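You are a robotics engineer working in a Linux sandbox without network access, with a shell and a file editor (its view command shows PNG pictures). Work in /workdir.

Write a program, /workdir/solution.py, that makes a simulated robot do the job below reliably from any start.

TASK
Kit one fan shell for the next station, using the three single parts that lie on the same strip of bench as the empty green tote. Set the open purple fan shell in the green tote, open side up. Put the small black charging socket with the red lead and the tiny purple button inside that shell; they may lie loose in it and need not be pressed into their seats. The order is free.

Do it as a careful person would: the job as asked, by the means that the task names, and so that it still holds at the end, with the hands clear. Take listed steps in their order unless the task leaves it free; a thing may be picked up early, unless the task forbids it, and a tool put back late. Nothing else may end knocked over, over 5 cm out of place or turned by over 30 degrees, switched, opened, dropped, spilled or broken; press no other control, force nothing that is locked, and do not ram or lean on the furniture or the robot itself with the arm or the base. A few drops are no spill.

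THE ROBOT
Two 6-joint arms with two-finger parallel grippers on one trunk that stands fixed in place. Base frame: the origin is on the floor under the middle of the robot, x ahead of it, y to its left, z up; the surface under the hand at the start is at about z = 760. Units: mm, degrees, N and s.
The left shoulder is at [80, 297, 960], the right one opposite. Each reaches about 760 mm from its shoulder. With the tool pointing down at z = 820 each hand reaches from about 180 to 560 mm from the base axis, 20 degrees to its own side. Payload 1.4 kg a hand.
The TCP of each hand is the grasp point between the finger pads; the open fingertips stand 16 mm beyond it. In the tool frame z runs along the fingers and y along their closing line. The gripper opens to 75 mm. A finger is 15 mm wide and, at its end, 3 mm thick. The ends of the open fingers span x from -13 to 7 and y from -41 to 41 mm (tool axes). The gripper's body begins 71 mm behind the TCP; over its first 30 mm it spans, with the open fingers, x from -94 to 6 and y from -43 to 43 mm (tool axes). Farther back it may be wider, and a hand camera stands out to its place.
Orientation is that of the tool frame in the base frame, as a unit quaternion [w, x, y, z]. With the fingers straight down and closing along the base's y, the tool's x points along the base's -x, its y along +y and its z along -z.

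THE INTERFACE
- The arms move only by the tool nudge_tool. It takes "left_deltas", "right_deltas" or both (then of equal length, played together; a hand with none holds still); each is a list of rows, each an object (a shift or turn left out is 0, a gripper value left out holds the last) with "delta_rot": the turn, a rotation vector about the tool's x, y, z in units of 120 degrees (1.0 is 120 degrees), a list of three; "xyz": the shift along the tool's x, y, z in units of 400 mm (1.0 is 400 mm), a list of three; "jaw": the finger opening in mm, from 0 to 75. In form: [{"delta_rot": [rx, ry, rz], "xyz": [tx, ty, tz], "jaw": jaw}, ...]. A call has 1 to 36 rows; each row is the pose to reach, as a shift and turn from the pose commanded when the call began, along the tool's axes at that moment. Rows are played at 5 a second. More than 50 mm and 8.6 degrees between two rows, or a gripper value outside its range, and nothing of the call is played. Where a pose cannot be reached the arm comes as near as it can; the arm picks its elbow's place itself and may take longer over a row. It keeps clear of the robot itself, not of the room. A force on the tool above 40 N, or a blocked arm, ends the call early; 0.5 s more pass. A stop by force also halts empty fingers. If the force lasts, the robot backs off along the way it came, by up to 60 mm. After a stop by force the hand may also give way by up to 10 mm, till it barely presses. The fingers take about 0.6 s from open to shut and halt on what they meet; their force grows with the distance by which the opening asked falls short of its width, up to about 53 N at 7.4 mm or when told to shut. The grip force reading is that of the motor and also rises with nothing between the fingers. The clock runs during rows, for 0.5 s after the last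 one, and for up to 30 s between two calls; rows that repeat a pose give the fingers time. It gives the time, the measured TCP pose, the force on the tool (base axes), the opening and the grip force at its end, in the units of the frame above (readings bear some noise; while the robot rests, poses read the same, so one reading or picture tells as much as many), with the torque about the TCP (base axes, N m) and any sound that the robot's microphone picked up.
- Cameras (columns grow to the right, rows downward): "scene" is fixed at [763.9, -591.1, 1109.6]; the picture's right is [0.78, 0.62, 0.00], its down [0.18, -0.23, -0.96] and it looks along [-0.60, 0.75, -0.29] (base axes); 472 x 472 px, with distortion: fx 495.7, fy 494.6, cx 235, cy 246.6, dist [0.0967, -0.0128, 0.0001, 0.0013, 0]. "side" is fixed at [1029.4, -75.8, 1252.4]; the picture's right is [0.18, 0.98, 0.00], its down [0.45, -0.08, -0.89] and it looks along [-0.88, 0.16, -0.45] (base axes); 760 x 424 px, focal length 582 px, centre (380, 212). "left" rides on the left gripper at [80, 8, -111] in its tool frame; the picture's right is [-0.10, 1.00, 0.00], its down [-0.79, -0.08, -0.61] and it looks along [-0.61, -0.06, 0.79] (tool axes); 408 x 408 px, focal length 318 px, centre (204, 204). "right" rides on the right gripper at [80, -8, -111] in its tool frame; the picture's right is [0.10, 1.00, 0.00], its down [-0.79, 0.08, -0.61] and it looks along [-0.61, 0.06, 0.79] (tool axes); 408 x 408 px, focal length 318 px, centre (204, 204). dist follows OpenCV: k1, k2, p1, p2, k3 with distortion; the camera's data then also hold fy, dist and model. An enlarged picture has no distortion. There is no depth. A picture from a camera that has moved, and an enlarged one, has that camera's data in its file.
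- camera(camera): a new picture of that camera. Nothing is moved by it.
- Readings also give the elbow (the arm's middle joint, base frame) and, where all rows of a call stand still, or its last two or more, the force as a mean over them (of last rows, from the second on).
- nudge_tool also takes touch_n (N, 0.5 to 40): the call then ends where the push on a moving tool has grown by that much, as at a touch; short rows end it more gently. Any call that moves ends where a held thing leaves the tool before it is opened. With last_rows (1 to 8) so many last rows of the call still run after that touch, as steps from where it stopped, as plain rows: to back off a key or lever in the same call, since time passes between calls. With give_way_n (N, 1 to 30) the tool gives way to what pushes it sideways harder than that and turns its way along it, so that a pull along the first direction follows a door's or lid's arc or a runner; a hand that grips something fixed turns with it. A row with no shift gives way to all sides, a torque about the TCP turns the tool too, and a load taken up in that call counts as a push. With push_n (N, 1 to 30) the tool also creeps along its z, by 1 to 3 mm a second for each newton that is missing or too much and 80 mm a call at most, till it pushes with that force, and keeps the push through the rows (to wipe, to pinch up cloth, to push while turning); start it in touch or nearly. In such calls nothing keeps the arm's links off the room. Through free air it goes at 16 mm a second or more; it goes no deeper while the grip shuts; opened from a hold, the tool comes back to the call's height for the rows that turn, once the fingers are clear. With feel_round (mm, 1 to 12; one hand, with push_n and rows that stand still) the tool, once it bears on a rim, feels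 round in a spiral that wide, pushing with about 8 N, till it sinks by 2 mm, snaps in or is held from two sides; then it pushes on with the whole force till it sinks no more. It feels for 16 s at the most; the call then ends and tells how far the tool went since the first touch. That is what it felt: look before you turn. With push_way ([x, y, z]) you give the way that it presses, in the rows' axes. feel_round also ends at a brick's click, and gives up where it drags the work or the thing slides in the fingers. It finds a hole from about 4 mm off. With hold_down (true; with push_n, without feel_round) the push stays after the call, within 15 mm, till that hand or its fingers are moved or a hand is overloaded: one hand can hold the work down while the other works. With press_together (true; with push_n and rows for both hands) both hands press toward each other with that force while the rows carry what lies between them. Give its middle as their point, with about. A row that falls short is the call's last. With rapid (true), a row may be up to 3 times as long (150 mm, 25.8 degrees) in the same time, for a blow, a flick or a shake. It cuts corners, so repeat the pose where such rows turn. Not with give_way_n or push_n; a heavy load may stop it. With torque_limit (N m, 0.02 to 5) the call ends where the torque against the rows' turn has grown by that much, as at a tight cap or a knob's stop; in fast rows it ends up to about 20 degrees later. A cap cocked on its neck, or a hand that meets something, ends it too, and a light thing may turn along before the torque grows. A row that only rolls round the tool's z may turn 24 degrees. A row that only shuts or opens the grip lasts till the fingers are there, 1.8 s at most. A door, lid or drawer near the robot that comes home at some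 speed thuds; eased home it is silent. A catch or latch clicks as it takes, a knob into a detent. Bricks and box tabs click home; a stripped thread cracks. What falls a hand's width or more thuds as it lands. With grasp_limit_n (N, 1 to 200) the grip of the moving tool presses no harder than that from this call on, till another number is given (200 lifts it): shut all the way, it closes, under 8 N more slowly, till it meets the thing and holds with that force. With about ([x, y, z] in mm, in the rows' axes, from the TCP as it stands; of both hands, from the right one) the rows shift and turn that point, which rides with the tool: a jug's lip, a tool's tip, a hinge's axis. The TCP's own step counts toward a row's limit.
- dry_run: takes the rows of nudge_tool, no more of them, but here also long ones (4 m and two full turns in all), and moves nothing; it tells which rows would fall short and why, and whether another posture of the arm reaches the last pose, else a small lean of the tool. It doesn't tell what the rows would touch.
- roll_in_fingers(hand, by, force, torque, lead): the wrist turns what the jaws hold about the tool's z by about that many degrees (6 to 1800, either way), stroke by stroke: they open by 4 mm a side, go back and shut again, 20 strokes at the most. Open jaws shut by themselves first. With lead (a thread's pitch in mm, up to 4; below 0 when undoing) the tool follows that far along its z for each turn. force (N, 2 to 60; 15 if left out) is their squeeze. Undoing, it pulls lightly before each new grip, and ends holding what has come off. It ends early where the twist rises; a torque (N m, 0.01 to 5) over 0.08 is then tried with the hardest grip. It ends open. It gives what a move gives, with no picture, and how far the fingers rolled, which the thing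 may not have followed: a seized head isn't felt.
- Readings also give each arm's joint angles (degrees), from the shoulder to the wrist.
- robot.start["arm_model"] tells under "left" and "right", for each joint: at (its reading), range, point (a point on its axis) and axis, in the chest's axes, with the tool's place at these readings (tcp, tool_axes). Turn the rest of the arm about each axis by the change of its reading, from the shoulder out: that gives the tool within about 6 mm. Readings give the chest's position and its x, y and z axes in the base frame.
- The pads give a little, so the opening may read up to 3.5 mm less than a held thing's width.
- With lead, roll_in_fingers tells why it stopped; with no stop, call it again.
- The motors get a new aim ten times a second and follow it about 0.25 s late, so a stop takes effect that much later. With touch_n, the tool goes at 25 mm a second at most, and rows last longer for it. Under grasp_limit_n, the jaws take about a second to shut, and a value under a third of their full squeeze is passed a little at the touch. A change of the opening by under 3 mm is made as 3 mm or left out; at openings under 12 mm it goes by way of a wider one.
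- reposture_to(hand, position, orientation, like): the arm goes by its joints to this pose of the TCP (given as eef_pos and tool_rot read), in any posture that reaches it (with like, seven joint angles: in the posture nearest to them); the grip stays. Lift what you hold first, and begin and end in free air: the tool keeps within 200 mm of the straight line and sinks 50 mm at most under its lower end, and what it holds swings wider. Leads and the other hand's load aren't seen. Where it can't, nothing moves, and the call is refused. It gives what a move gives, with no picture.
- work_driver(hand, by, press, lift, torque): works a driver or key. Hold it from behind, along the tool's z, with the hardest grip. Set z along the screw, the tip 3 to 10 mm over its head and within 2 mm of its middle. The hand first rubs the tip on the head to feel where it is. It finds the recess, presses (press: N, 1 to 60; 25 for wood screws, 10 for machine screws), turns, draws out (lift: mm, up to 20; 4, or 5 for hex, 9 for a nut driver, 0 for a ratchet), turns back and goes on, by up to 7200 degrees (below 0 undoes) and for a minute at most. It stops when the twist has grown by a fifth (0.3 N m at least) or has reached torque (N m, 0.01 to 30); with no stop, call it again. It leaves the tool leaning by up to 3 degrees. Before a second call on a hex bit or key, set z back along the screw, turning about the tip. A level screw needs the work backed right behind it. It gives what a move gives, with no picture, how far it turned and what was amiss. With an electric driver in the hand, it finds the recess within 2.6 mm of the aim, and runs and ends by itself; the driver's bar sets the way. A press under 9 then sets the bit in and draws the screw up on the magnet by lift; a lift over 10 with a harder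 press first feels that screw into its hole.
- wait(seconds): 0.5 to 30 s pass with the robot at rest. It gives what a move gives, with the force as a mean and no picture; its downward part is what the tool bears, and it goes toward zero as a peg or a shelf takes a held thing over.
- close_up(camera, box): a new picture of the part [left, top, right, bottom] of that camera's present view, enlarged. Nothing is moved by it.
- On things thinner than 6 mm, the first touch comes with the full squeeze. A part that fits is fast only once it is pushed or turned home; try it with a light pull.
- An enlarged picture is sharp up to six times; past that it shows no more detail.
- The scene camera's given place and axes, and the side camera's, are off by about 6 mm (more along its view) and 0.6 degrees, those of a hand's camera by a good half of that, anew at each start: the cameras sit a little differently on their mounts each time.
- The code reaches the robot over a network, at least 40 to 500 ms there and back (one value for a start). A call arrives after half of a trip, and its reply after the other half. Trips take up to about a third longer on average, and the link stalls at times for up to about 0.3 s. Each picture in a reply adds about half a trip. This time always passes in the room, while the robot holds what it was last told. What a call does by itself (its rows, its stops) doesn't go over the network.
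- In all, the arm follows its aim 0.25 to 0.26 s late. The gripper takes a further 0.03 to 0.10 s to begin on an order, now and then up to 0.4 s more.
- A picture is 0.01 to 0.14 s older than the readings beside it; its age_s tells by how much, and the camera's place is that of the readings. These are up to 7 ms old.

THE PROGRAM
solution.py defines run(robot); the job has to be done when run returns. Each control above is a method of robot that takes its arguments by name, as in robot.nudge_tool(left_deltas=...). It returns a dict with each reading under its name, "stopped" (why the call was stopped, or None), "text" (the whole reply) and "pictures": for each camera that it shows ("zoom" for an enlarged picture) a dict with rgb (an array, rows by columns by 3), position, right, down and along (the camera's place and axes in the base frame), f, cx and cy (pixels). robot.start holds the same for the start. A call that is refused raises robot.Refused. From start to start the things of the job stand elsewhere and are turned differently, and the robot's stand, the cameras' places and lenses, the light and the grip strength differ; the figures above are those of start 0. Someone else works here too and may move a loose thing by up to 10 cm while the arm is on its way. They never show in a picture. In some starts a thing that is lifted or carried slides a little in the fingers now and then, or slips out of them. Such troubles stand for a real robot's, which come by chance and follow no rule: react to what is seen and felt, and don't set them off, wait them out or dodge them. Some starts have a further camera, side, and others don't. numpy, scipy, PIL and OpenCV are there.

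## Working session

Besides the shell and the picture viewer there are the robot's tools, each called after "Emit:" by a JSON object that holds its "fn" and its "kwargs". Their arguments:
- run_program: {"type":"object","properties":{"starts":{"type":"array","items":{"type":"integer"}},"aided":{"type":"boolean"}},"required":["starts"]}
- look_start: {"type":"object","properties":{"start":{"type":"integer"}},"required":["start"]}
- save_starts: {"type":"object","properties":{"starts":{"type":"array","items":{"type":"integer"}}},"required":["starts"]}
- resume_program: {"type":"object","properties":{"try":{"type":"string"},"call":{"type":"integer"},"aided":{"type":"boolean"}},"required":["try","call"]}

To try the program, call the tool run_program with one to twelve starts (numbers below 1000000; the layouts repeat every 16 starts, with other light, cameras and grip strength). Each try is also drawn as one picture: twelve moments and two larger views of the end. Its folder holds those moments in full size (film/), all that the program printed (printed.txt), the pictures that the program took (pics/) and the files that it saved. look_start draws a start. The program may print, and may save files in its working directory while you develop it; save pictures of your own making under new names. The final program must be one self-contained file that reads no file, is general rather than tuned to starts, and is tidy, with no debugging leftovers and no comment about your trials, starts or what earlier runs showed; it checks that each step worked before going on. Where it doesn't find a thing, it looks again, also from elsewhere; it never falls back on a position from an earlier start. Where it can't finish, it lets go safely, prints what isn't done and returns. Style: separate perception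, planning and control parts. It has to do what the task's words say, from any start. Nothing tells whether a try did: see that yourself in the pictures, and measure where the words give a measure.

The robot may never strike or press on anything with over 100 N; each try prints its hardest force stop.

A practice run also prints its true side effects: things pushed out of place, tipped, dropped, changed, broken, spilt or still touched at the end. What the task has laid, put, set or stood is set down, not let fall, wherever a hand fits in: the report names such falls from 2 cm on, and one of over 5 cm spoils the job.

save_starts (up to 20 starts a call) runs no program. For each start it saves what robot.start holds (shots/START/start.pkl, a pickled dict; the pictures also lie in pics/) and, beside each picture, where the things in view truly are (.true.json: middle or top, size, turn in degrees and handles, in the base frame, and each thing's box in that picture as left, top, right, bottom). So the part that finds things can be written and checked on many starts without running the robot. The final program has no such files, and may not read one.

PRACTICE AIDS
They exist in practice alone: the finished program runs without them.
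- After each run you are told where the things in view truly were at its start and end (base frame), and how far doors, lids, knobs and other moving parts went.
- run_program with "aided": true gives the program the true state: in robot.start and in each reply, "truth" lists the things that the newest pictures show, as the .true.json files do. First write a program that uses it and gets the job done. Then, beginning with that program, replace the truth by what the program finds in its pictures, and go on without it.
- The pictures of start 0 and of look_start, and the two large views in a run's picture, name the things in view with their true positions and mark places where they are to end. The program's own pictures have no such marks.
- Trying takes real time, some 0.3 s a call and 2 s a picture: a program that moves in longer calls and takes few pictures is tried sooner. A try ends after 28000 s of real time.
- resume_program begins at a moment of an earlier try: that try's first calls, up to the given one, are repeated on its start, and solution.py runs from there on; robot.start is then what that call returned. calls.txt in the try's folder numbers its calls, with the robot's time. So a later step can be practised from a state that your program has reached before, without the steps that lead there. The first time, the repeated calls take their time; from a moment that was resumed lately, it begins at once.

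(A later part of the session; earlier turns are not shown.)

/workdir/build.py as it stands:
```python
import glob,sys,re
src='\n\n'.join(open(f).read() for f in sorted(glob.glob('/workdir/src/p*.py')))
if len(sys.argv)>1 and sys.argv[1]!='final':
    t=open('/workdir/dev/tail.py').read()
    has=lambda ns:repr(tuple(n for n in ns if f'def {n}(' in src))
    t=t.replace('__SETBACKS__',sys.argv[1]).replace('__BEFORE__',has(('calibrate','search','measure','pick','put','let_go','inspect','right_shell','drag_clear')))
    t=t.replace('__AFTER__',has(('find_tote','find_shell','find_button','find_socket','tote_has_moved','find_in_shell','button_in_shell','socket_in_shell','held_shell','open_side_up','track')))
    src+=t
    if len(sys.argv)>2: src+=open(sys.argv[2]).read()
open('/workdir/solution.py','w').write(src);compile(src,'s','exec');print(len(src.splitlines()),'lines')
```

```bash
cd /workdir && wc -l src/*.py dev/*.py build.py && cat src/p1_geometry.py
```

```text
   250 src/p1_geometry.py
   515 src/p2_perception.py
   203 src/p3_planning.py
   137 src/p4_control.py
   251 src/p5_job.py
    39 dev/base.py
     9 dev/ed.py
    53 dev/errfit.py
    36 dev/errfit2.py
    27 dev/kin.py
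    55 dev/lib.py
    16 dev/mont.py
    10 dev/show.py
    11 dev/t1.py
    26 dev/t10.py
    20 dev/t11.py
    15 dev/t12.py
    16 dev/t13.py
    16 dev/t14.py
    32 dev/t2.py
    22 dev/t3.py
    16 dev/t4.py
    17 dev/t5.py
    24 dev/t6.py
    17 dev/t7.py
    29 dev/t8.py
     8 dev/t9.py
    85 dev/tail.py
    25 dev/util.py
    18 dev/x1.py
    10 build.py
  2008 total
"""Kit one fan shell: the shell goes into the green tote, the button and the socket into the shell.

Each arm first calibrates itself against the tote and its own fingers. Every part is then found with
the hand camera, measured again on the way down, gripped, set down and checked in a new picture.
Lengths are in mm and angles in degrees; a pose is a 4 x 4 matrix in the base frame.
"""
import copy
import itertools
from dataclasses import dataclass
from functools import cached_property

import cv2
import numpy as np
from scipy import ndimage
from scipy.spatial import cKDTree
from scipy.spatial.transform import Rotation

# ======================================================================================================
# Geometry: poses, the shapes of the things and the arm's kinematics
# ======================================================================================================

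TOTE, SHELL, BUTTON, SOCKET = "tote", "fan shell", "button", "charging socket"

BENCH_Z = 760.0
STRIP_X, STRIP_Y = (170.0, 670.0), (-560.0, 600.0)  # the bench on this side of the conveyor
TOTE_SIZE, TOTE_WALL, TOTE_FLOOR = np.array([229.0, 198.0, 60.0]), 11.0, 3.0
SHELL_SIZE, SHELL_WALL, SHELL_FLOOR = np.array([105.0, 44.5, 27.0]), 1.6, 2.0  # its x runs towards its fork
TIP_Z = 15.0  # the fingertips, along the tool's z
JAW_OPEN = 75.0


def shift(x=0.0, y=0.0, z=0.0):
    pose = np.eye(4)
    pose[:3, 3] = x, y, z
    return pose


def turn(x=0.0, y=0.0, z=0.0):
    """A turn about the origin, by a rotation vector."""
    pose = np.eye(4)
    pose[:3, :3] = cv2.Rodrigues(np.radians([x, y, z]))[0]
    return pose


def flat_pose(x, y, z, yaw):
    return shift(x, y, z) @ turn(z=yaw)


def upright(pose):
    """The level pose with the same place and yaw."""
    return flat_pose(*place_of(pose), yaw_of(pose))


def inverse(pose):
    return np.linalg.inv(pose)


def carry(pose, points):
    """Points of a body in the frame that its pose (or a stack of poses) is given in."""
    return np.asarray(points) @ np.swapaxes(pose[..., :3, :3], -1, -2) + pose[..., None, :3, 3]


def place_of(pose):
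    return pose[..., :3, 3]


def tip_of(tool):
    return tool[..., :3, 3] + TIP_Z * tool[..., :3, 2]


def yaw_of(pose):
    return np.degrees(np.arctan2(pose[..., 1, 0], pose[..., 0, 0]))


def difference(a, b):
    """Distance and angle between two poses."""
    cosine = (np.einsum("...ij,...ij->...", a[..., :3, :3], b[..., :3, :3]) - 1) / 2
    return np.linalg.norm(place_of(a) - place_of(b), axis=-1), np.degrees(np.arccos(np.clip(cosine, -1, 1)))


def slid(pose, x, y, yaw):
    """The pose after sliding and turning on the spot."""
    moved = turn(z=yaw) @ pose
    moved[:3, 3] = place_of(pose) + (x, y, 0.0)
    return moved


def combinations(*choices):
    return np.array(list(itertools.product(*choices)), float)


def rounded_rectangle(length, width, radius, z):
    corners = []
    for quarter, (sx, sy) in enumerate([(1, 1), (-1, 1), (-1, -1), (1, -1)]):
        for angle in np.radians(90 * quarter + np.linspace(0, 90, 5)):
            corners.append((sx * (length / 2 - radius) + radius * np.cos(angle),
                            sy * (width / 2 - radius) + radius * np.sin(angle), z))
    return corners


# A shape is a list of convex pieces, each given by its corners. The origin is the middle of its underside.

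def tote_shape():
    length, width, height = TOTE_SIZE
    lip = rounded_rectangle(length, width, 16, height) + rounded_rectangle(length, width, 16, height - 2)
    body = rounded_rectangle(length - 11, width - 11, 8, height - 2) + rounded_rectangle(length - 12, width - 12, 8, 1)
    return [np.array(lip), np.array(body)]


def shell_shape():
    end, side, height = SHELL_SIZE[0] / 2, SHELL_SIZE[1] / 2, SHELL_SIZE[2]
    plan = [(-end, side - 3), (1 - end, side - 1), (3 - end, side), (32, side)]
    box = [(x, sign * y, z) for x, y in plan for sign in (1, -1) for z in (0, height)]
    radius = height / 2
    profile = [(0, 0), (0, height)] + [(end - radius + radius * np.cos(a), radius + radius * np.sin(a))
                                       for a in np.radians(np.linspace(-90, 90, 9))]
    prongs = [[(x, sign * y, z) for x, z in profile for y in (side - 10, side)] for sign in (1, -1)]
    return [np.array(piece) for piece in [box] + prongs]


def button_shape():
    plan = [(5.5, -4.5), (-5.5, -4.5)] + [(5.5 * np.cos(a), 5.5 * np.sin(a) - 1)
                                          for a in np.radians(np.linspace(0, 180, 7))]
    return [np.array([(x, y, z) for x, y in plan for z in (0, 5)])]


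# A finger's sections: height above its tip, from x, to x, inner and outer face (beyond half the opening).
FINGER_SECTIONS = np.array([(0, -5.3, 6, 0.3, 2.7), (27.4, -30, 6.6, 0.7, 7.2), (51, -49, 6.5, 2, 19),
                            (62, -64, 6.5, 2.5, 25), (71, -96, 6.5, 3, 30), (86, -96, 6.5, 3, 30)])


def finger_section(height, jaw, sign):
    """The corners of a finger's section, in the tool frame."""
    x0, x1, y0, y1 = (np.interp(height, FINGER_SECTIONS[:, 0], column) for column in FINGER_SECTIONS.T[1:])
    return [(x, sign * (jaw / 2 + y), TIP_Z - height) for x, y in [(x0, y0), (x1, y0), (x1, y1), (x0, y1)]]


def finger_shape(jaw):
    return [np.array(finger_section(low, jaw, sign) + finger_section(high, jaw, sign))
            for sign in (1, -1) for low, high in itertools.pairwise(FINGER_SECTIONS[:, 0])]


SHAPES = {TOTE: tote_shape(), SHELL: shell_shape(), BUTTON: button_shape()}
PALM = combinations((-96, 6.5), (-50, 50), (-64, -95))


def walls_of(size, thickness):
    """The four walls of an open box, each as its lowest and its highest corner."""
    x, y, z = size[0] / 2, size[1] / 2, size[2]
    return [[(-x, -y, -50), (x, thickness - y, z)], [(-x, y - thickness, -50), (x, y, z)],
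            [(-x, -y, -50), (thickness - x, y, z)], [(x - thickness, -y, -50), (x, y, z)]]


TOTE_WALLS = np.array(walls_of(TOTE_SIZE, TOTE_WALL))
SHELL_WALLS = np.array(walls_of(SHELL_SIZE, SHELL_WALL)[:3] + [
    [(20, -22, -50), (54, 22, 15)],  # the seats and the fork
    [(10.5, -22, -50), (15.5, -12.5, 17)], [(10.5, 12.5, -50), (15.5, 22, 17)],  # the posts
    [(-52, -22, -50), (-45, -14.5, 27)], [(-52, 14.5, -50), (-45, 22, 27)]])  # the screw bosses


def lies_within(point, pose, size, margin=0.0):
    """Whether a point, seen from above, is inside the outline of an upright thing by that margin."""
    local = carry(inverse(pose), np.atleast_2d(point))
    return bool(np.all(np.abs(local[:, :2]) < size[:2] / 2 - margin))


def floor_at(point, tote):
    """The height of what a loose thing rests on there."""
    return BENCH_Z + TOTE_FLOOR * (tote is not None and lies_within(point, tote, TOTE_SIZE, TOTE_WALL / 2))


class Kinematics:
    """One arm's chain of joints, and what its readings are off by."""

    JOINTS = [0, 1, 3, 4, 5, 6]

    def __init__(self, start, side):
        self.side, model = side, start["arm_model"][side]
        origin, axes = np.array(start["chest position"]), np.array(start["chest axes"])
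        self.home = np.array(model["at"])[self.JOINTS]
        self.lowest, self.highest = np.array(model["range"])[self.JOINTS].T
        self.points = np.array(model["point"])[self.JOINTS] @ axes + origin
        self.axes = np.array(model["axis"])[self.JOINTS] @ axes
        self.axes /= np.linalg.norm(self.axes, axis=1, keepdims=True)
        self.crosses = np.array([np.cross(np.eye(3), axis) for axis in self.axes])
        self.home_tool = shift(*(np.array(model["tcp"]) @ axes + origin))
        self.home_tool[:3, :3] = Rotation.from_matrix((np.array(model["tool_axes"]) @ axes).T).as_matrix()
        self.joint_error = np.zeros(6)
        self.base_error = np.zeros(3)
        self.camera_error = np.zeros(3)

    def chain(self, joints):
        """The tool's pose and the Jacobian (per degree), for one set of joint angles or a stack."""
        angles = np.radians(joints - self.home)[..., None, None]
        steps = np.zeros(angles.shape[:-2] + (4, 4))
        turns = np.eye(3) + np.sin(angles) * self.crosses + (1 - np.cos(angles)) * (self.crosses @ self.crosses)
        steps[..., :3, :3] = turns
        steps[..., :3, 3] = self.points - np.einsum("...jab,jb->...ja", turns, self.points)
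        steps[..., 3, 3] = 1
        for joint in range(1, 6):
            steps[..., joint, :, :] = steps[..., joint - 1, :, :] @ steps[..., joint, :, :]
        tool = steps[..., 5, :, :] @ self.home_tool
        axes = np.einsum("...jab,jb->...ja", steps[..., :3, :3], self.axes)
        points = np.einsum("...jab,jb->...ja", steps[..., :3, :3], self.points) + place_of(steps)
        sweep = np.radians(np.cross(axes, place_of(tool)[..., None, :] - points))
        return tool, np.swapaxes(np.concatenate([sweep, axes], axis=-1), -1, -2)

    def read_tool(self, joints):
        return self.chain(joints)[0]

    def true_tool(self, joints):
        return shift(*self.base_error) @ self.read_tool(joints + self.joint_error)

    def bearing(self, point):
        """The direction from the arm's first axis to a point."""
        away = point - self.points[0]
        return np.degrees(np.arctan2(away[..., 1], away[..., 0]))

    def solve(self, tools, seed=None):
        """Joint readings at which the tool truly has these poses, and whether each pose is reached."""
        goal = shift(*-self.base_error) @ tools
        if seed is None:
            bearing, home_bearing = self.bearing(place_of(goal)), self.bearing(self.points[3])
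            joints = np.zeros(bearing.shape + (6,)) + (0, 35, 75, 65, 90, 0)
            joints[..., 0] = self.home[0] + self.axes[0, 2] * (bearing - home_bearing)
            roll = (yaw_of(goal) - bearing) % 360 - 180
            joints[..., 5] = np.sign(self.axes[5, 2]) * roll
        else:
            joints = np.zeros(goal.shape[:-2] + (6,)) + seed
        for _ in range(11):
            reached = np.clip(joints, self.lowest + 2, self.highest - 2)
            tool, step = self.step_towards(goal, reached + self.joint_error)
            joints = reached + step / np.maximum(1, np.abs(step).max(axis=-1, keepdims=True) / 30)
        distance, angle = difference(tool, goal)
        return reached, (distance < 0.5) & (angle < 0.5)

    def step_towards(self, goal, joints):
        """The tool's pose at these joint angles, and the change of them that leads towards a goal."""
        tool, jacobian = self.chain(joints)
        twist = np.degrees(np.cross(tool[..., :3, :3], goal[..., :3, :3], axis=-2).sum(axis=-1) / 2)
        miss = np.concatenate([place_of(goal) - place_of(tool), twist], axis=-1)[..., None]
        transposed = np.swapaxes(jacobian, -1, -2)
        return tool, np.linalg.solve(transposed @ jacobian + 1e-3 * np.eye(6), transposed @ miss)[..., 0]

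    def joints_in(self, reading):
        """The joint angles of a reading, made finer by its tool pose."""
        joints = np.array(reading[f"{self.side}_joint angles"])[self.JOINTS]
        tool = shift(*reading[f"{self.side}_eef_pos"])
        tool[:3, :3] = Rotation.from_quat(np.roll(reading[f"{self.side}_tool_rot"], -1)).as_matrix()
        return joints + self.step_towards(tool, joints)[1]
```

```bash
cd /workdir && cat src/p2_perception.py
```

```text
# ======================================================================================================
# Perception
# ======================================================================================================

def white_of(rgb, guess=None):
    """The colour of grey in a hand camera's picture: that of the bench, first guessed from the gripper."""
    pixels = cv2.blur(rgb, (4, 4))[::4, ::4].astype(float) + 1
    if guess is None:
        guess = np.median(pixels[-8:, 30:-30].reshape(-1, 3), axis=0)
    white = guess / guess.mean()
    pixels = pixels.reshape(-1, 3)
    bright = pixels[(pixels.mean(axis=1) > 125) & (pixels.max(axis=1) < 245)]
    colours = bright / bright.mean(axis=1, keepdims=True)
    for spread in (0.10, 0.05, 0.025):
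        alike = np.abs(colours / white - 1).max(axis=1) < spread
        if alike.sum() > 0.06 * len(pixels):
            white = np.median(colours[alike], axis=0)
    return white


class View:
    """A hand camera's picture, with the camera's pose as the arm's calibration now has it."""

    def __init__(self, picture, kinematics, joints, jaw, white):
        self.rgb, self.kinematics, self.joints, self.jaw, self.white = picture["rgb"], kinematics, joints, jaw, white
        self.size = self.rgb.shape[:2]
        self.focal = np.array([picture["f"], picture.get("fy", picture["f"])])
        self.centre = np.array([picture["cx"], picture["cy"]]) - 0.5
        if picture.get("dist") is not None:
            matrix = np.array([[self.focal[0], 0, self.centre[0]], [0, self.focal[1], self.centre[1]], [0, 0, 1]])
            self.rgb = cv2.undistort(self.rgb, matrix, np.array(picture["dist"]))
        self.read_camera = shift(*picture["position"])
        axes = np.column_stack([picture["right"], picture["down"], picture["along"]])
        self.read_camera[:3, :3] = Rotation.from_matrix(axes).as_matrix()
        self.mount = inverse(kinematics.read_tool(joints)) @ self.read_camera
        self.refresh()

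    def refresh(self):
        self.tool = self.kinematics.true_tool(self.joints)
        self.camera = self.tool @ shift(*self.kinematics.camera_error) @ self.mount

    def project(self, points):
        local = (np.asarray(points) - place_of(self.camera)) @ self.camera[:3, :3]
        return self.centre + self.focal * local[..., :2] / np.maximum(local[..., 2:], 5.0)

    def on_plane(self, pixels, z):
        """Where the rays through these pixels meet a level plane."""
        flat = (np.asarray(pixels, float) - self.centre) / self.focal
        rays = np.concatenate([flat, np.ones_like(flat[..., :1])], axis=-1) @ self.camera[:3, :3].T
        return place_of(self.camera) + rays * (z - self.camera[2, 3]) / np.minimum(rays[..., 2:], -0.02)

    def pixels_per_mm(self, point):
        return self.focal[0] / max((point - place_of(self.camera)) @ self.camera[:3, 2], 30.0)

    def hulls(self, shape, pose):
        flat = [self.project(carry(pose, piece)) for piece in shape]
        return [points[cv2.convexHull(points.astype(np.float32), returnPoints=False)[:, 0]] for points in flat]

    def silhouette(self, shape, pose):
        mask = np.zeros(self.size, np.uint8)
        for hull in self.hulls(shape, pose):
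            cv2.fillConvexPoly(mask, np.round(hull * 4).astype(np.int32), 1, shift=2)
        return mask > 0

    def from_above(self, image, pose, half_size, resolution, outside=0.0):
        """An image resampled on the xy plane of a pose: columns run along its x, rows along its y."""
        x, y = (np.arange(-half, half + resolution / 2, resolution) for half in half_size)
        grid = np.stack(np.broadcast_arrays(x[None, :], y[:, None], 0.0), axis=-1)
        pixels = self.project(carry(pose, grid)).astype(np.float32)
        return cv2.remap(image.astype(np.float32), pixels, None, cv2.INTER_LINEAR, borderValue=outside)

    @cached_property
    def balanced(self):
        return cv2.GaussianBlur(self.rgb.astype(np.float32), (0, 0), 0.9) / self.white.astype(np.float32)

    @cached_property
    def brightness(self):
        return self.balanced.mean(axis=2)

    @cached_property
    def colour(self):
        """Red and blue less green; burnt-out pixels have no colour."""
        burnt = np.clip((cv2.GaussianBlur(self.rgb.min(axis=2).astype(np.float32), (0, 0), 0.9) - 232) / 12, 0, 1)
        return (self.balanced[..., ::2] - self.balanced[..., 1:2]) * (1 - burnt[..., None])

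    @cached_property
    def tint(self):
        return np.moveaxis(self.colour / (self.brightness[..., None] + 15), 2, 0)

    @cached_property
    def hand(self):
        """The pixels that the hand hides."""
        mask = self.silhouette(finger_shape(self.jaw) + [PALM], self.tool)
        return grown(mask, 1.6 * self.pixels_per_mm(tip_of(self.tool)))

    @cached_property
    def purple(self):
        red, blue = self.tint
        return (red + blue > 0.11) & (red > 0.005) & (blue > 0.05) & (blue > 0.6 * red) & ~self.hand

    @cached_property
    def green(self):
        red, blue = self.tint
        return (red < -0.13) & (blue < -0.09) & ~self.hand

    @cached_property
    def light_green(self):
        """The green that is lighter than the conveyor's."""
        bench, green = (np.percentile(np.r_[self.brightness[mask], 0], 90) for mask in (~self.hand, self.green))
        return self.green & (self.brightness > max(0.37 * bench, 0.55 * green))

    @cached_property
    def before_tote(self):
        """The pixels at which the hand or the shell may hide the tote."""
        return self.hand | grown(self.purple, 3)

    @cached_property
    def red(self):
        red, blue = self.tint
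        return (red > 0.09) & (red > 2.5 * np.abs(blue)) & ~self.hand


def grown(mask, pixels):
    return cv2.distanceTransform((~mask).astype(np.uint8), cv2.DIST_L2, 5) <= pixels


def blobs(mask, gap=0.0):
    """The pixels (column, row) of each patch of a mask, the largest first; gaps this wide don't part them."""
    labels = ndimage.label(grown(mask, gap / 2), np.ones((3, 3)))[0] * mask
    patches = [np.column_stack(where[::-1]) for where in ndimage.value_indices(labels, ignore_value=0).values()]
    return sorted(patches, key=len, reverse=True)


def on_strip(point):
    return STRIP_X[0] < point[0] < STRIP_X[1] and STRIP_Y[0] < point[1] < STRIP_Y[1]


def outward_normals(hull):
    edges = np.roll(hull, -1, axis=0) - hull
    lengths = np.linalg.norm(edges, axis=1) + 1e-9
    return np.column_stack([edges[:, 1], -edges[:, 0]]) / lengths[:, None], lengths


def outline_distance(hulls, pixels):
    """How far each pixel lies outside the union of convex outlines (negative inside)."""
    distances = []
    for hull in hulls:
        normals = outward_normals(hull)[0]
        distances.append((pixels @ normals.T - (hull * normals).sum(axis=1)).max(axis=1))
    return np.min(distances, axis=0)


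def trace_outline(hulls, image, hidden, reach, contrast):
    """Where an image falls off across an expected outline: those pixels, and at how many places it looked."""
    spacing = max(2.0, cv2.arcLength(cv2.convexHull(np.clip(np.vstack(hulls), 0, len(image)).astype(np.float32)),
                                     True) / 220)
    points, normals = [], []
    for hull in hulls:
        outward, lengths = outward_normals(hull)
        ends = np.cumsum(lengths)
        along = np.arange(0, ends[-1], spacing)
        edge = np.searchsorted(ends, along)
        share = 1 - (ends[edge] - along) / lengths[edge]
        points.append(hull[edge] + share[:, None] * (np.roll(hull, -1, axis=0) - hull)[edge])
        normals.append(outward[edge])
    points, normals = np.vstack(points), np.vstack(normals)
    outer = outline_distance(hulls, points + normals) > 0.3
    points, normals = points[outer], normals[outer]
    steps = np.arange(-np.ceil(reach) - 1.5, np.ceil(reach) + 1.6, 0.5)
    probes = (points[:, None] + steps[None, :, None] * normals[:, None]).astype(np.float32)
    values = cv2.remap(np.where(hidden, np.nan, image).astype(np.float32), probes, None, cv2.INTER_LINEAR,
                       borderValue=np.nan)
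    falls = values[:, :-4] - values[:, 4:]
    seen = np.isfinite(falls[:, falls.shape[1] // 2])
    falls = np.nan_to_num(falls)
    best = 1 + np.argmax((falls * (1 - 0.4 * np.abs(steps[2:-2]) / steps[-1]))[:, 1:-1], axis=1)
    before, peak, after = (falls[np.arange(len(best)), best + k] for k in (-1, 0, 1))
    offset = steps[best + 2] + 0.25 * np.clip((before - after) / np.minimum(before - 2 * peak + after, -1e-6), -1, 1)
    found = seen & (peak > contrast) & (np.minimum(before, after) > 0)
    return (points + offset[:, None] * normals)[found], int(seen.sum())


def robust_solve(residuals, unknowns, doubt, scale, noise, rounds=6):
    """Least squares in which residuals beyond scale lose their hold, and each unknown is doubted about zero."""
    unknowns, doubt = np.array(unknowns, float), np.asarray(doubt, float)
    for _ in range(rounds):
        now = residuals(unknowns)
        slopes = np.column_stack([(residuals(unknowns + step) - now) / 0.02 for step in 0.02 * np.eye(len(doubt))])
        weighted = slopes.T / (1 + (now / scale) ** 2) / noise ** 2
        change = np.linalg.solve(weighted @ slopes + np.diag(doubt ** -2), weighted @ now + unknowns / doubt ** 2)
        unknowns -= change
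        if np.abs(change).max() < 0.03:
            break
    return unknowns


def thing_image(view, name):
    """An image in which the thing is brighter than what is round it, and its least contrast."""
    purpleness = view.tint.mean(axis=0)
    return (np.clip(-purpleness, 0, 0.22), 0.04) if name == TOTE else (np.clip(purpleness, -0.15, 0.10), 0.016)


@dataclass
class Fit:
    pose: np.ndarray
    match: float  # how well the visible outline or pattern agrees with the picture, up to 1
    shown: float  # the share of the thing that is in view
    overlap: float = 0.0  # of the expected silhouette and the thing's colour
    edges: np.ndarray = None

    @property
    def quality(self):
        return self.match + self.overlap


def fit_outline(view, name, pose_from, doubt, reaches, hidden):
    """Fits a thing's outline to the picture. pose_from maps the unknowns, each with its doubt, to a pose."""
    shape = SHAPES[name]
    image, contrast = thing_image(view, name)
    unknowns = np.zeros(len(doubt))
    scale = view.pixels_per_mm(place_of(pose_from(*unknowns)))
    tolerance = max(1.5, 0.35 * scale)
    for reach in reaches:
        reach = max(2.5, reach * scale)
        edges, _ = trace_outline(view.hulls(shape, pose_from(*unknowns)), image, hidden, reach, contrast)
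        if len(edges) < 8:
            break
        unknowns = robust_solve(lambda trial: outline_distance(view.hulls(shape, pose_from(*trial)), edges),
                                unknowns, doubt, reach / 3, 2.0)
    pose = pose_from(*unknowns)
    hulls = view.hulls(shape, pose)
    edges, looked = trace_outline(hulls, image, hidden, 3 * tolerance, contrast)
    match = np.sum(np.abs(outline_distance(hulls, edges)) < tolerance) / max(looked, 1)
    expected = view.silhouette(shape, pose) & ~hidden
    coloured = (view.green if name == TOTE else view.purple) & ~hidden & grown(expected, 6 * scale)
    area = cv2.contourArea(cv2.convexHull(np.vstack(hulls).astype(np.float32)))
    overlap = (expected & coloured).sum() / max((expected | coloured).sum(), 1)
    return Fit(pose, match, expected.sum() / area, overlap, edges)


def fit_resting(view, name, guess, reaches, hidden, doubt=(40, 40, 40)):
    return fit_outline(view, name, lambda x, y, yaw: slid(guess, x, y, yaw), doubt, reaches, hidden)


def find_tote(view):
    """The tote's likeliest pose in a picture, with no earlier knowledge of it."""
    resolution, half = 6.0, 27
    middle = shift(np.mean(STRIP_X), np.mean(STRIP_Y), BENCH_Z + 0.8 * TOTE_SIZE[2])
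    extent = np.array([np.ptp(STRIP_X), np.ptp(STRIP_Y)]) / 2
    evidence = np.where(view.before_tote, 0, np.where(view.green, view.light_green, -1.5))
    evidence = view.from_above(evidence, middle, extent, resolution)
    best = (0.2 * TOTE_SIZE[0] * TOTE_SIZE[1] / resolution ** 2, None)
    for yaw in range(0, 180, 6):
        kernel = np.zeros((2 * half + 1, 2 * half + 1), np.float32)
        corners = cv2.boxPoints(((half, half), tuple(TOTE_SIZE[:2] / resolution), yaw))
        cv2.fillConvexPoly(kernel, np.round(corners * 16).astype(np.int32), 1.0, shift=4)
        _, score, _, cell = cv2.minMaxLoc(cv2.filter2D(evidence, -1, kernel, borderType=cv2.BORDER_CONSTANT))
        if score > best[0]:
            best = score, flat_pose(*(place_of(middle)[:2] - extent + resolution * np.array(cell)), BENCH_Z, yaw)
    if best[1] is None:
        return None
    fits = [fit_outline(view, TOTE, lambda x, y, z, *angles: best[1] @ shift(x, y, z) @ turn(*angles) @ turn(z=yaw),
                        (30, 30, 4, 2, 2, 20), (25, 10, 4), view.before_tote) for yaw in (0, 90)]
    fit = max(fits, key=lambda one: one.quality)
    rim = view.project(carry(fit.pose, [(0, 0, TOTE_SIZE[2])])[0])
    fit.pose = flat_pose(*view.on_plane(rim, BENCH_Z + TOTE_SIZE[2])[:2], BENCH_Z, yaw_of(fit.pose))
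    return fit if fit.overlap > 0.7 and fit.match > 0.5 else None


def tote_has_moved(view, tote):
    """Whether a picture lacks green where the tote should be, or has it beside the tote."""
    scale = view.pixels_per_mm(place_of(tote) + (0, 0, TOTE_SIZE[2]))
    expected = view.silhouette(SHAPES[TOTE], tote)
    lacking = ~grown(~expected, 14 * scale) & (view.tint[0] > -0.04) & ~view.before_tote
    stray = view.light_green & ~grown(expected, 14 * scale)
    middle = flat_pose(*place_of(tote)[:2], BENCH_Z + TOTE_SIZE[2] / 2, 0)
    return any(view.from_above(~grown(~mask, 3), middle, (260, 260), 5).sum() * 5 ** 2 > 900 for mask in (lacking, stray))


def calibrate_camera(kinematics, views):
    """Finds where the camera sits on the hand from the outline of the open fingers."""
    tips = [piece for piece in finger_shape(JAW_OPEN) if piece[:, 2].min() > TIP_Z - 55]

    def outlines(view, error):
        return view.hulls(tips, view.tool @ shift(*(kinematics.camera_error - error)))

    def edges_in(view, error, reach):
        below_tips = np.indices(view.size)[0] > view.project(tip_of(view.tool))[1] + 55
        return trace_outline(outlines(view, error), -np.log(view.brightness + 10), below_tips, reach, 0.15)[0]

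    estimate = kinematics.camera_error
    for reach in (20, 8, 3):
        edges = [edges_in(view, estimate, reach) for view in views]
        estimate = robust_solve(lambda error: np.concatenate([outline_distance(outlines(view, error), found)
                                                              for view, found in zip(views, edges)]),
                                estimate, [3, 3, 3], reach / 5, 1.0)
    kinematics.camera_error = estimate


def calibrate_joints(kinematics, views, fits):
    """Finds the joints' errors with which several pictures show one tote on the bench, and gives its pose."""
    doubt = [0.4, 0.6, 0.8, 3.5, 2.5, 3.0] + [6, 6, 6] + [1e5] * 3  # the joints, the tool's place, the tote
    kinematics.joint_error, kinematics.base_error = np.zeros(6), np.zeros(3)
    ahead = kinematics.solve(shift(400, kinematics.points[0, 1], BENCH_Z + 100) @ turn(y=180))[0]

    def apply(unknowns):
        kinematics.joint_error = unknowns[:6]
        swing = place_of(kinematics.read_tool(ahead + unknowns[:6]) - kinematics.read_tool(ahead))
        kinematics.base_error = unknowns[6:9] - swing
        for view in views:
            view.refresh()
        return flat_pose(unknowns[9], unknowns[10], BENCH_Z, unknowns[11])

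    def distances(unknowns, edges):
        tote = apply(unknowns)
        return [outline_distance(view.hulls(SHAPES[TOTE], tote), found) for view, found in zip(views, edges)]

    def solve(unknowns, edges, scale):
        return robust_solve(lambda trial: np.concatenate(distances(trial, edges)), unknowns, doubt, scale, 4.0, 10)

    best, edges = max(fits, key=lambda fit: fit.shown).pose, [fit.edges for fit in fits]
    unknowns = min((solve(np.r_[np.zeros(9), place_of(best)[:2], yaw_of(best) + yaw], edges, 5.0) for yaw in (0, 90)),
                   key=lambda trial: np.minimum(np.abs(np.concatenate(distances(trial, edges))), 8).sum())
    for reach in (10, 6):
        tote, edges = apply(unknowns), []
        for view in views:
            image, contrast = thing_image(view, TOTE)
            edges.append(trace_outline(view.hulls(SHAPES[TOTE], tote), image, view.hand, reach, contrast)[0])
        unknowns = solve(unknowns, edges, reach / 4)
    return apply(unknowns)


def hidden_at(view, point, tote):
    """The pixels that can't show a thing lying there: the hand, and the tote's walls in front of it."""
    if tote is None:
        return view.hand
    camera, target = carry(inverse(tote), [place_of(view.camera), point])
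    walls = []
    for low, high in TOTE_WALLS:
        across = np.argmin(high - low)
        if (camera[across] < high[across] < target[across] + 3) or (camera[across] > low[across] > target[across] - 3):
            walls.append(combinations(*zip(np.r_[low[:2], 0], high)))
    return view.hand | (grown(view.silhouette(walls, tote), 3 * view.pixels_per_mm(point)) & grown(view.green, 1))


def patches(view, mask, tote, height, gap):
    """The patches of a mask as things of that height on the strip: their points and their area."""
    for pixels in blobs(mask, gap * view.pixels_per_mm(view.on_plane(np.array(view.size) / 3, BENCH_Z)))[:12]:
        middle = view.on_plane(pixels.mean(axis=0), BENCH_Z + height)
        if on_strip(middle):
            points = view.on_plane(pixels, floor_at(middle, tote) + height)
            yield points, len(pixels) / view.pixels_per_mm(middle) ** 2


def long_axis(points):
    (x, y), (length, width), yaw = cv2.minAreaRect(points[:, :2].astype(np.float32))
    return np.array([x, y, points[0, 2]]), yaw + 90 * (length < width)


@dataclass(frozen=True)
class Pattern:
    """The narrow light or dark lines by which a part is known from above."""
    middle: tuple  # in the part's frame
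    radius: float
    channels: tuple  # the mix of red, green and blue that shows it best
    polarity: int  # 1 for light lines, -1 for dark ones
    widest: float  # of its lines
    resolution: float
    strokes: list  # of strength, width (None fills the hull) and points; later ones cover earlier ones


def both_sides(strength, width, points):
    return [(strength, width, np.multiply(points, (1, sign, 1))) for sign in (1, -1)]


LEAST_MATCH = 0.5
PATTERNS = {
    SHELL: Pattern((0, 0, 27), 66, (0.8, -0.6, 0.8), 1, 4.5, 0.5, [
        *both_sides(1, 1.5, [(-51.7, 0, 27), (-51.7, 20, 27), (-50.2, 21.5, 27), (40, 21.5, 27), (45, 21.5, 25.8)]),
        *both_sides(1, 3.5, [(-47.3, 17, 27)] * 2),
        *both_sides(1, 1.5, [(30, 12.7, 14), (53.7, 12.7, 14), (53.7, 21, 14)])]),
    BUTTON: Pattern((0, 0, 5), 10, (0.4, 0.2, 0.4), 1, 2.8, 0.25, [
        (1, 1.0, [(4.75, -3.7, 5), (4.6, -0.3, 5), (3.6, 2, 5), (1.9, 3.3, 5), (0, 3.7, 5), (-1.9, 3.3, 5),
                  (-3.6, 2, 5), (-4.6, -0.3, 5), (-4.75, -3.7, 5), (4.75, -3.7, 5)]),
        (1, 1.0, [(-2.6, -0.6, 5), (2.6, -0.6, 5)])]),
    SOCKET: Pattern((18, 0, 3.5), 34, (0, 0.6, 0.4), -1, 9, 0.5, [
        (1, None, combinations((-2.3, 4.3), (-6, 6), (0.3, 6.5))),
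        (1, None, combinations((4, 6), (-3.3, 3.3), (1.5, 5.5))),
        (1, 2.0, [(6, -0.5, 3.5), (14, -3.5, 3.5), (24, -6.3, 3.5), (32, -8.3, 3.5), (39, -9.8, 3.5)]),
        (0, None, combinations((-4.2, 3.6), (-4.5, 4.5), (7,)))])}


def match_pattern(view, name, middle, turns, reach, hidden):
    """The best fit of a part's pattern, turned by one of these rotations, within reach of a place for its middle."""
    pattern = PATTERNS[name]
    resolution, steps = pattern.resolution, int(reach / pattern.resolution)
    half_size = [pattern.radius + steps * resolution] * 2
    size = int(2 * pattern.radius / resolution) + 1
    image = pattern.polarity * np.log(np.maximum(view.balanced @ pattern.channels, 0) + 15)
    seen = view.from_above(image, shift(*middle), half_size, resolution)
    shown = view.from_above(~hidden, shift(*middle), half_size, resolution) > 0.99
    disc = cv2.getStructuringElement(cv2.MORPH_ELLIPSE, (int(pattern.widest / resolution) | 1,) * 2)
    lines = np.tanh(cv2.morphologyEx(seen, cv2.MORPH_TOPHAT, disc) / (0.3 if pattern.polarity > 0 else 0.7)) * shown
    nearness = 1 - 0.08 * (np.linalg.norm(np.indices((2 * steps + 1,) * 2) - steps, axis=0) / steps) ** 2

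    def attempt(rotation):
        pose, drawn = shift(*middle) @ rotation @ shift(*np.negative(pattern.middle)), np.zeros((size, size), np.uint8)
        for strength, width, points in pattern.strokes:
            flat = (view.on_plane(view.project(carry(pose, points)), middle[2]) - middle)[:, :2]
            cells = np.round(16 * (flat + pattern.radius) / resolution).astype(np.int32)
            if width is None:
                cv2.fillConvexPoly(drawn, cv2.convexHull(cells), 255 * strength, shift=4)
            else:
                cv2.polylines(drawn, [cells], False, 255 * strength, int(width / resolution) - 1, cv2.LINE_AA, 4)
        drawn = cv2.GaussianBlur(drawn / np.float32(255), (0, 0), 1.0)
        blurred = cv2.GaussianBlur(drawn, (0, 0), 0.35 * pattern.widest / resolution)
        _, score, _, cell = cv2.minMaxLoc(cv2.matchTemplate(lines, drawn - blurred, cv2.TM_CCORR) * nearness)
        return score, cell, pose, drawn, blurred

    _, (column, row), pose, drawn, blurred = max(map(attempt, turns), key=lambda found: found[0])
    window = np.s_[row:row + size, column:column + size]
    judged = shown[window] & (blurred > 0.02)
    expected, found = (image[judged] - image[judged].sum() / max(judged.sum(), 1) for image in (drawn, lines[window]))
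    likeness = expected @ found / (np.sqrt((expected @ expected) * (found @ found + 0.003 * len(found))) + 1e-6)
    pose = shift(*resolution * (np.array([column, row]) - steps)) @ pose
    return Fit(pose, likeness, (drawn * shown[window]).sum() / drawn.sum())


def match_turned(view, name, pose, angles, reach, hidden):
    """The best fit of a part's pattern near a pose, turned from it by one of these angles."""
    rotation = shift(*-place_of(pose)) @ pose
    return match_pattern(view, name, carry(pose, [PATTERNS[name].middle])[0],
                         [turn(z=angle) @ rotation for angle in angles], reach, hidden)


def find_shell(view, tote):
    """The shell, by its purple outline. The fit's match is that of its rim, which shows if it is open side up."""
    for points, area in patches(view, view.purple, tote, 0.6 * SHELL_SIZE[2], 8):
        if area < 900:
            continue
        middle, yaw = long_axis(points)
        hidden = hidden_at(view, middle, tote)
        guesses = [flat_pose(*middle[:2], floor_at(middle, tote), yaw + flip) for flip in (0, 180)]
        outline = max((fit_resting(view, SHELL, guess, (14, 5, 2), hidden) for guess in guesses),
                      key=lambda fit: fit.quality)
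        rough = match_turned(view, SHELL, outline.pose, combinations(range(-12, 13, 2), (0, 180)).sum(axis=1), 22, hidden)
        rim = match_turned(view, SHELL, rough.pose, np.arange(-1.5, 2, 0.5), 2, hidden)
        if rim.match > LEAST_MATCH:
            return rim
        if outline.overlap > 0.4:
            return Fit(outline.pose, rim.match, outline.shown)
    return None


def find_button(view, tote, shell):
    """The button, where it lies outside the shell."""
    mask = view.purple
    if shell is not None:
        mask = mask & ~grown(view.silhouette(SHAPES[SHELL], shell), 4 * view.pixels_per_mm(place_of(shell)))
    fits = []
    for points, area in patches(view, mask, tote, 3, 3):
        if not 15 < area < 260:
            continue
        middle = long_axis(points)[0]
        guess, hidden = shift(*middle[:2], floor_at(middle, tote)), hidden_at(view, middle, tote)
        rim = match_turned(view, BUTTON, guess, range(0, 360, 10), 5, hidden)
        outline = fit_resting(view, BUTTON, guess, (2.5, 1), hidden, (5, 5, 40))
        if rim.match > 0.7 and rim.shown > 0.6:
            fits.append(Fit(rim.pose, rim.match, rim.shown, 1.0))
        elif outline.overlap > 0.45 and outline.match > 0.5 and outline.shown > 0.6:
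            fits.append(outline)
    return max(fits, key=lambda fit: fit.quality, default=None)


def find_socket(view, tote):
    """The socket, as a dark pattern along a red lead. Its x runs towards the lead; it may lie either way up."""
    fits = []
    for points, area in itertools.islice(patches(view, view.red, tote, PATTERNS[SOCKET].middle[2], 20), 3):
        if 3 < area < 400:
            middle = points.mean(axis=0)
            hidden = hidden_at(view, middle, tote)
            for way_up in (1, -1):
                turns = [turn(z=yaw) @ np.diag([1, way_up, 1, 1]) for yaw in range(0, 360, 4)]
                rough = match_pattern(view, SOCKET, middle, turns, 20, hidden)
                fits.append(match_turned(view, SOCKET, rough.pose, range(-3, 4), 2, hidden))
    return max((fit for fit in fits if fit.match > LEAST_MATCH), key=lambda fit: fit.match * fit.shown, default=None)


def find_button_in_shell(view, tote, shell):
    """The button's light rim on the flat part of the shell's floor."""
    opening, floor = combinations((-50, 40), (-19, 19), (SHELL_SIZE[2],)), combinations((-48, 21), (-20, 20), (7,))
    hidden = hidden_at(view, place_of(shell), tote) | ~view.silhouette([opening], shell) | ~view.silhouette([floor], shell)
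    fit = match_turned(view, BUTTON, shell @ shift(-12, 0, SHELL_FLOOR), range(0, 360, 12), 34, hidden)
    return fit if fit.match > LEAST_MATCH and fit.shown > 0.6 else None


def find(view, name, tote):
    if name == TOTE:
        return find_tote(view)
    if name == SOCKET:
        return find_socket(view, tote)
    shell = find_shell(view, tote)
    return shell if name == SHELL else find_button(view, tote, shell and shell.pose)


def track(view, name, pose, tote):
    """A part's pose, measured near an earlier one: the earlier one if its place is hidden, None if it is gone."""
    hidden = hidden_at(view, place_of(pose), tote)
    fit = match_turned(view, name, pose, (-8, 0, 8) if name == BUTTON else range(-5, 6), 18, hidden)
    if fit.match > LEAST_MATCH and fit.shown > 0.25:
        return fit.pose
    fit = find(view, name, tote)
    if fit and difference(fit.pose, pose)[0] < 18:
        return slid(pose, *place_of(fit.pose - pose)[:2], 0)
    return pose if not fit and match_turned(view, name, pose, [0], 1, hidden).shown < 0.4 else None
```

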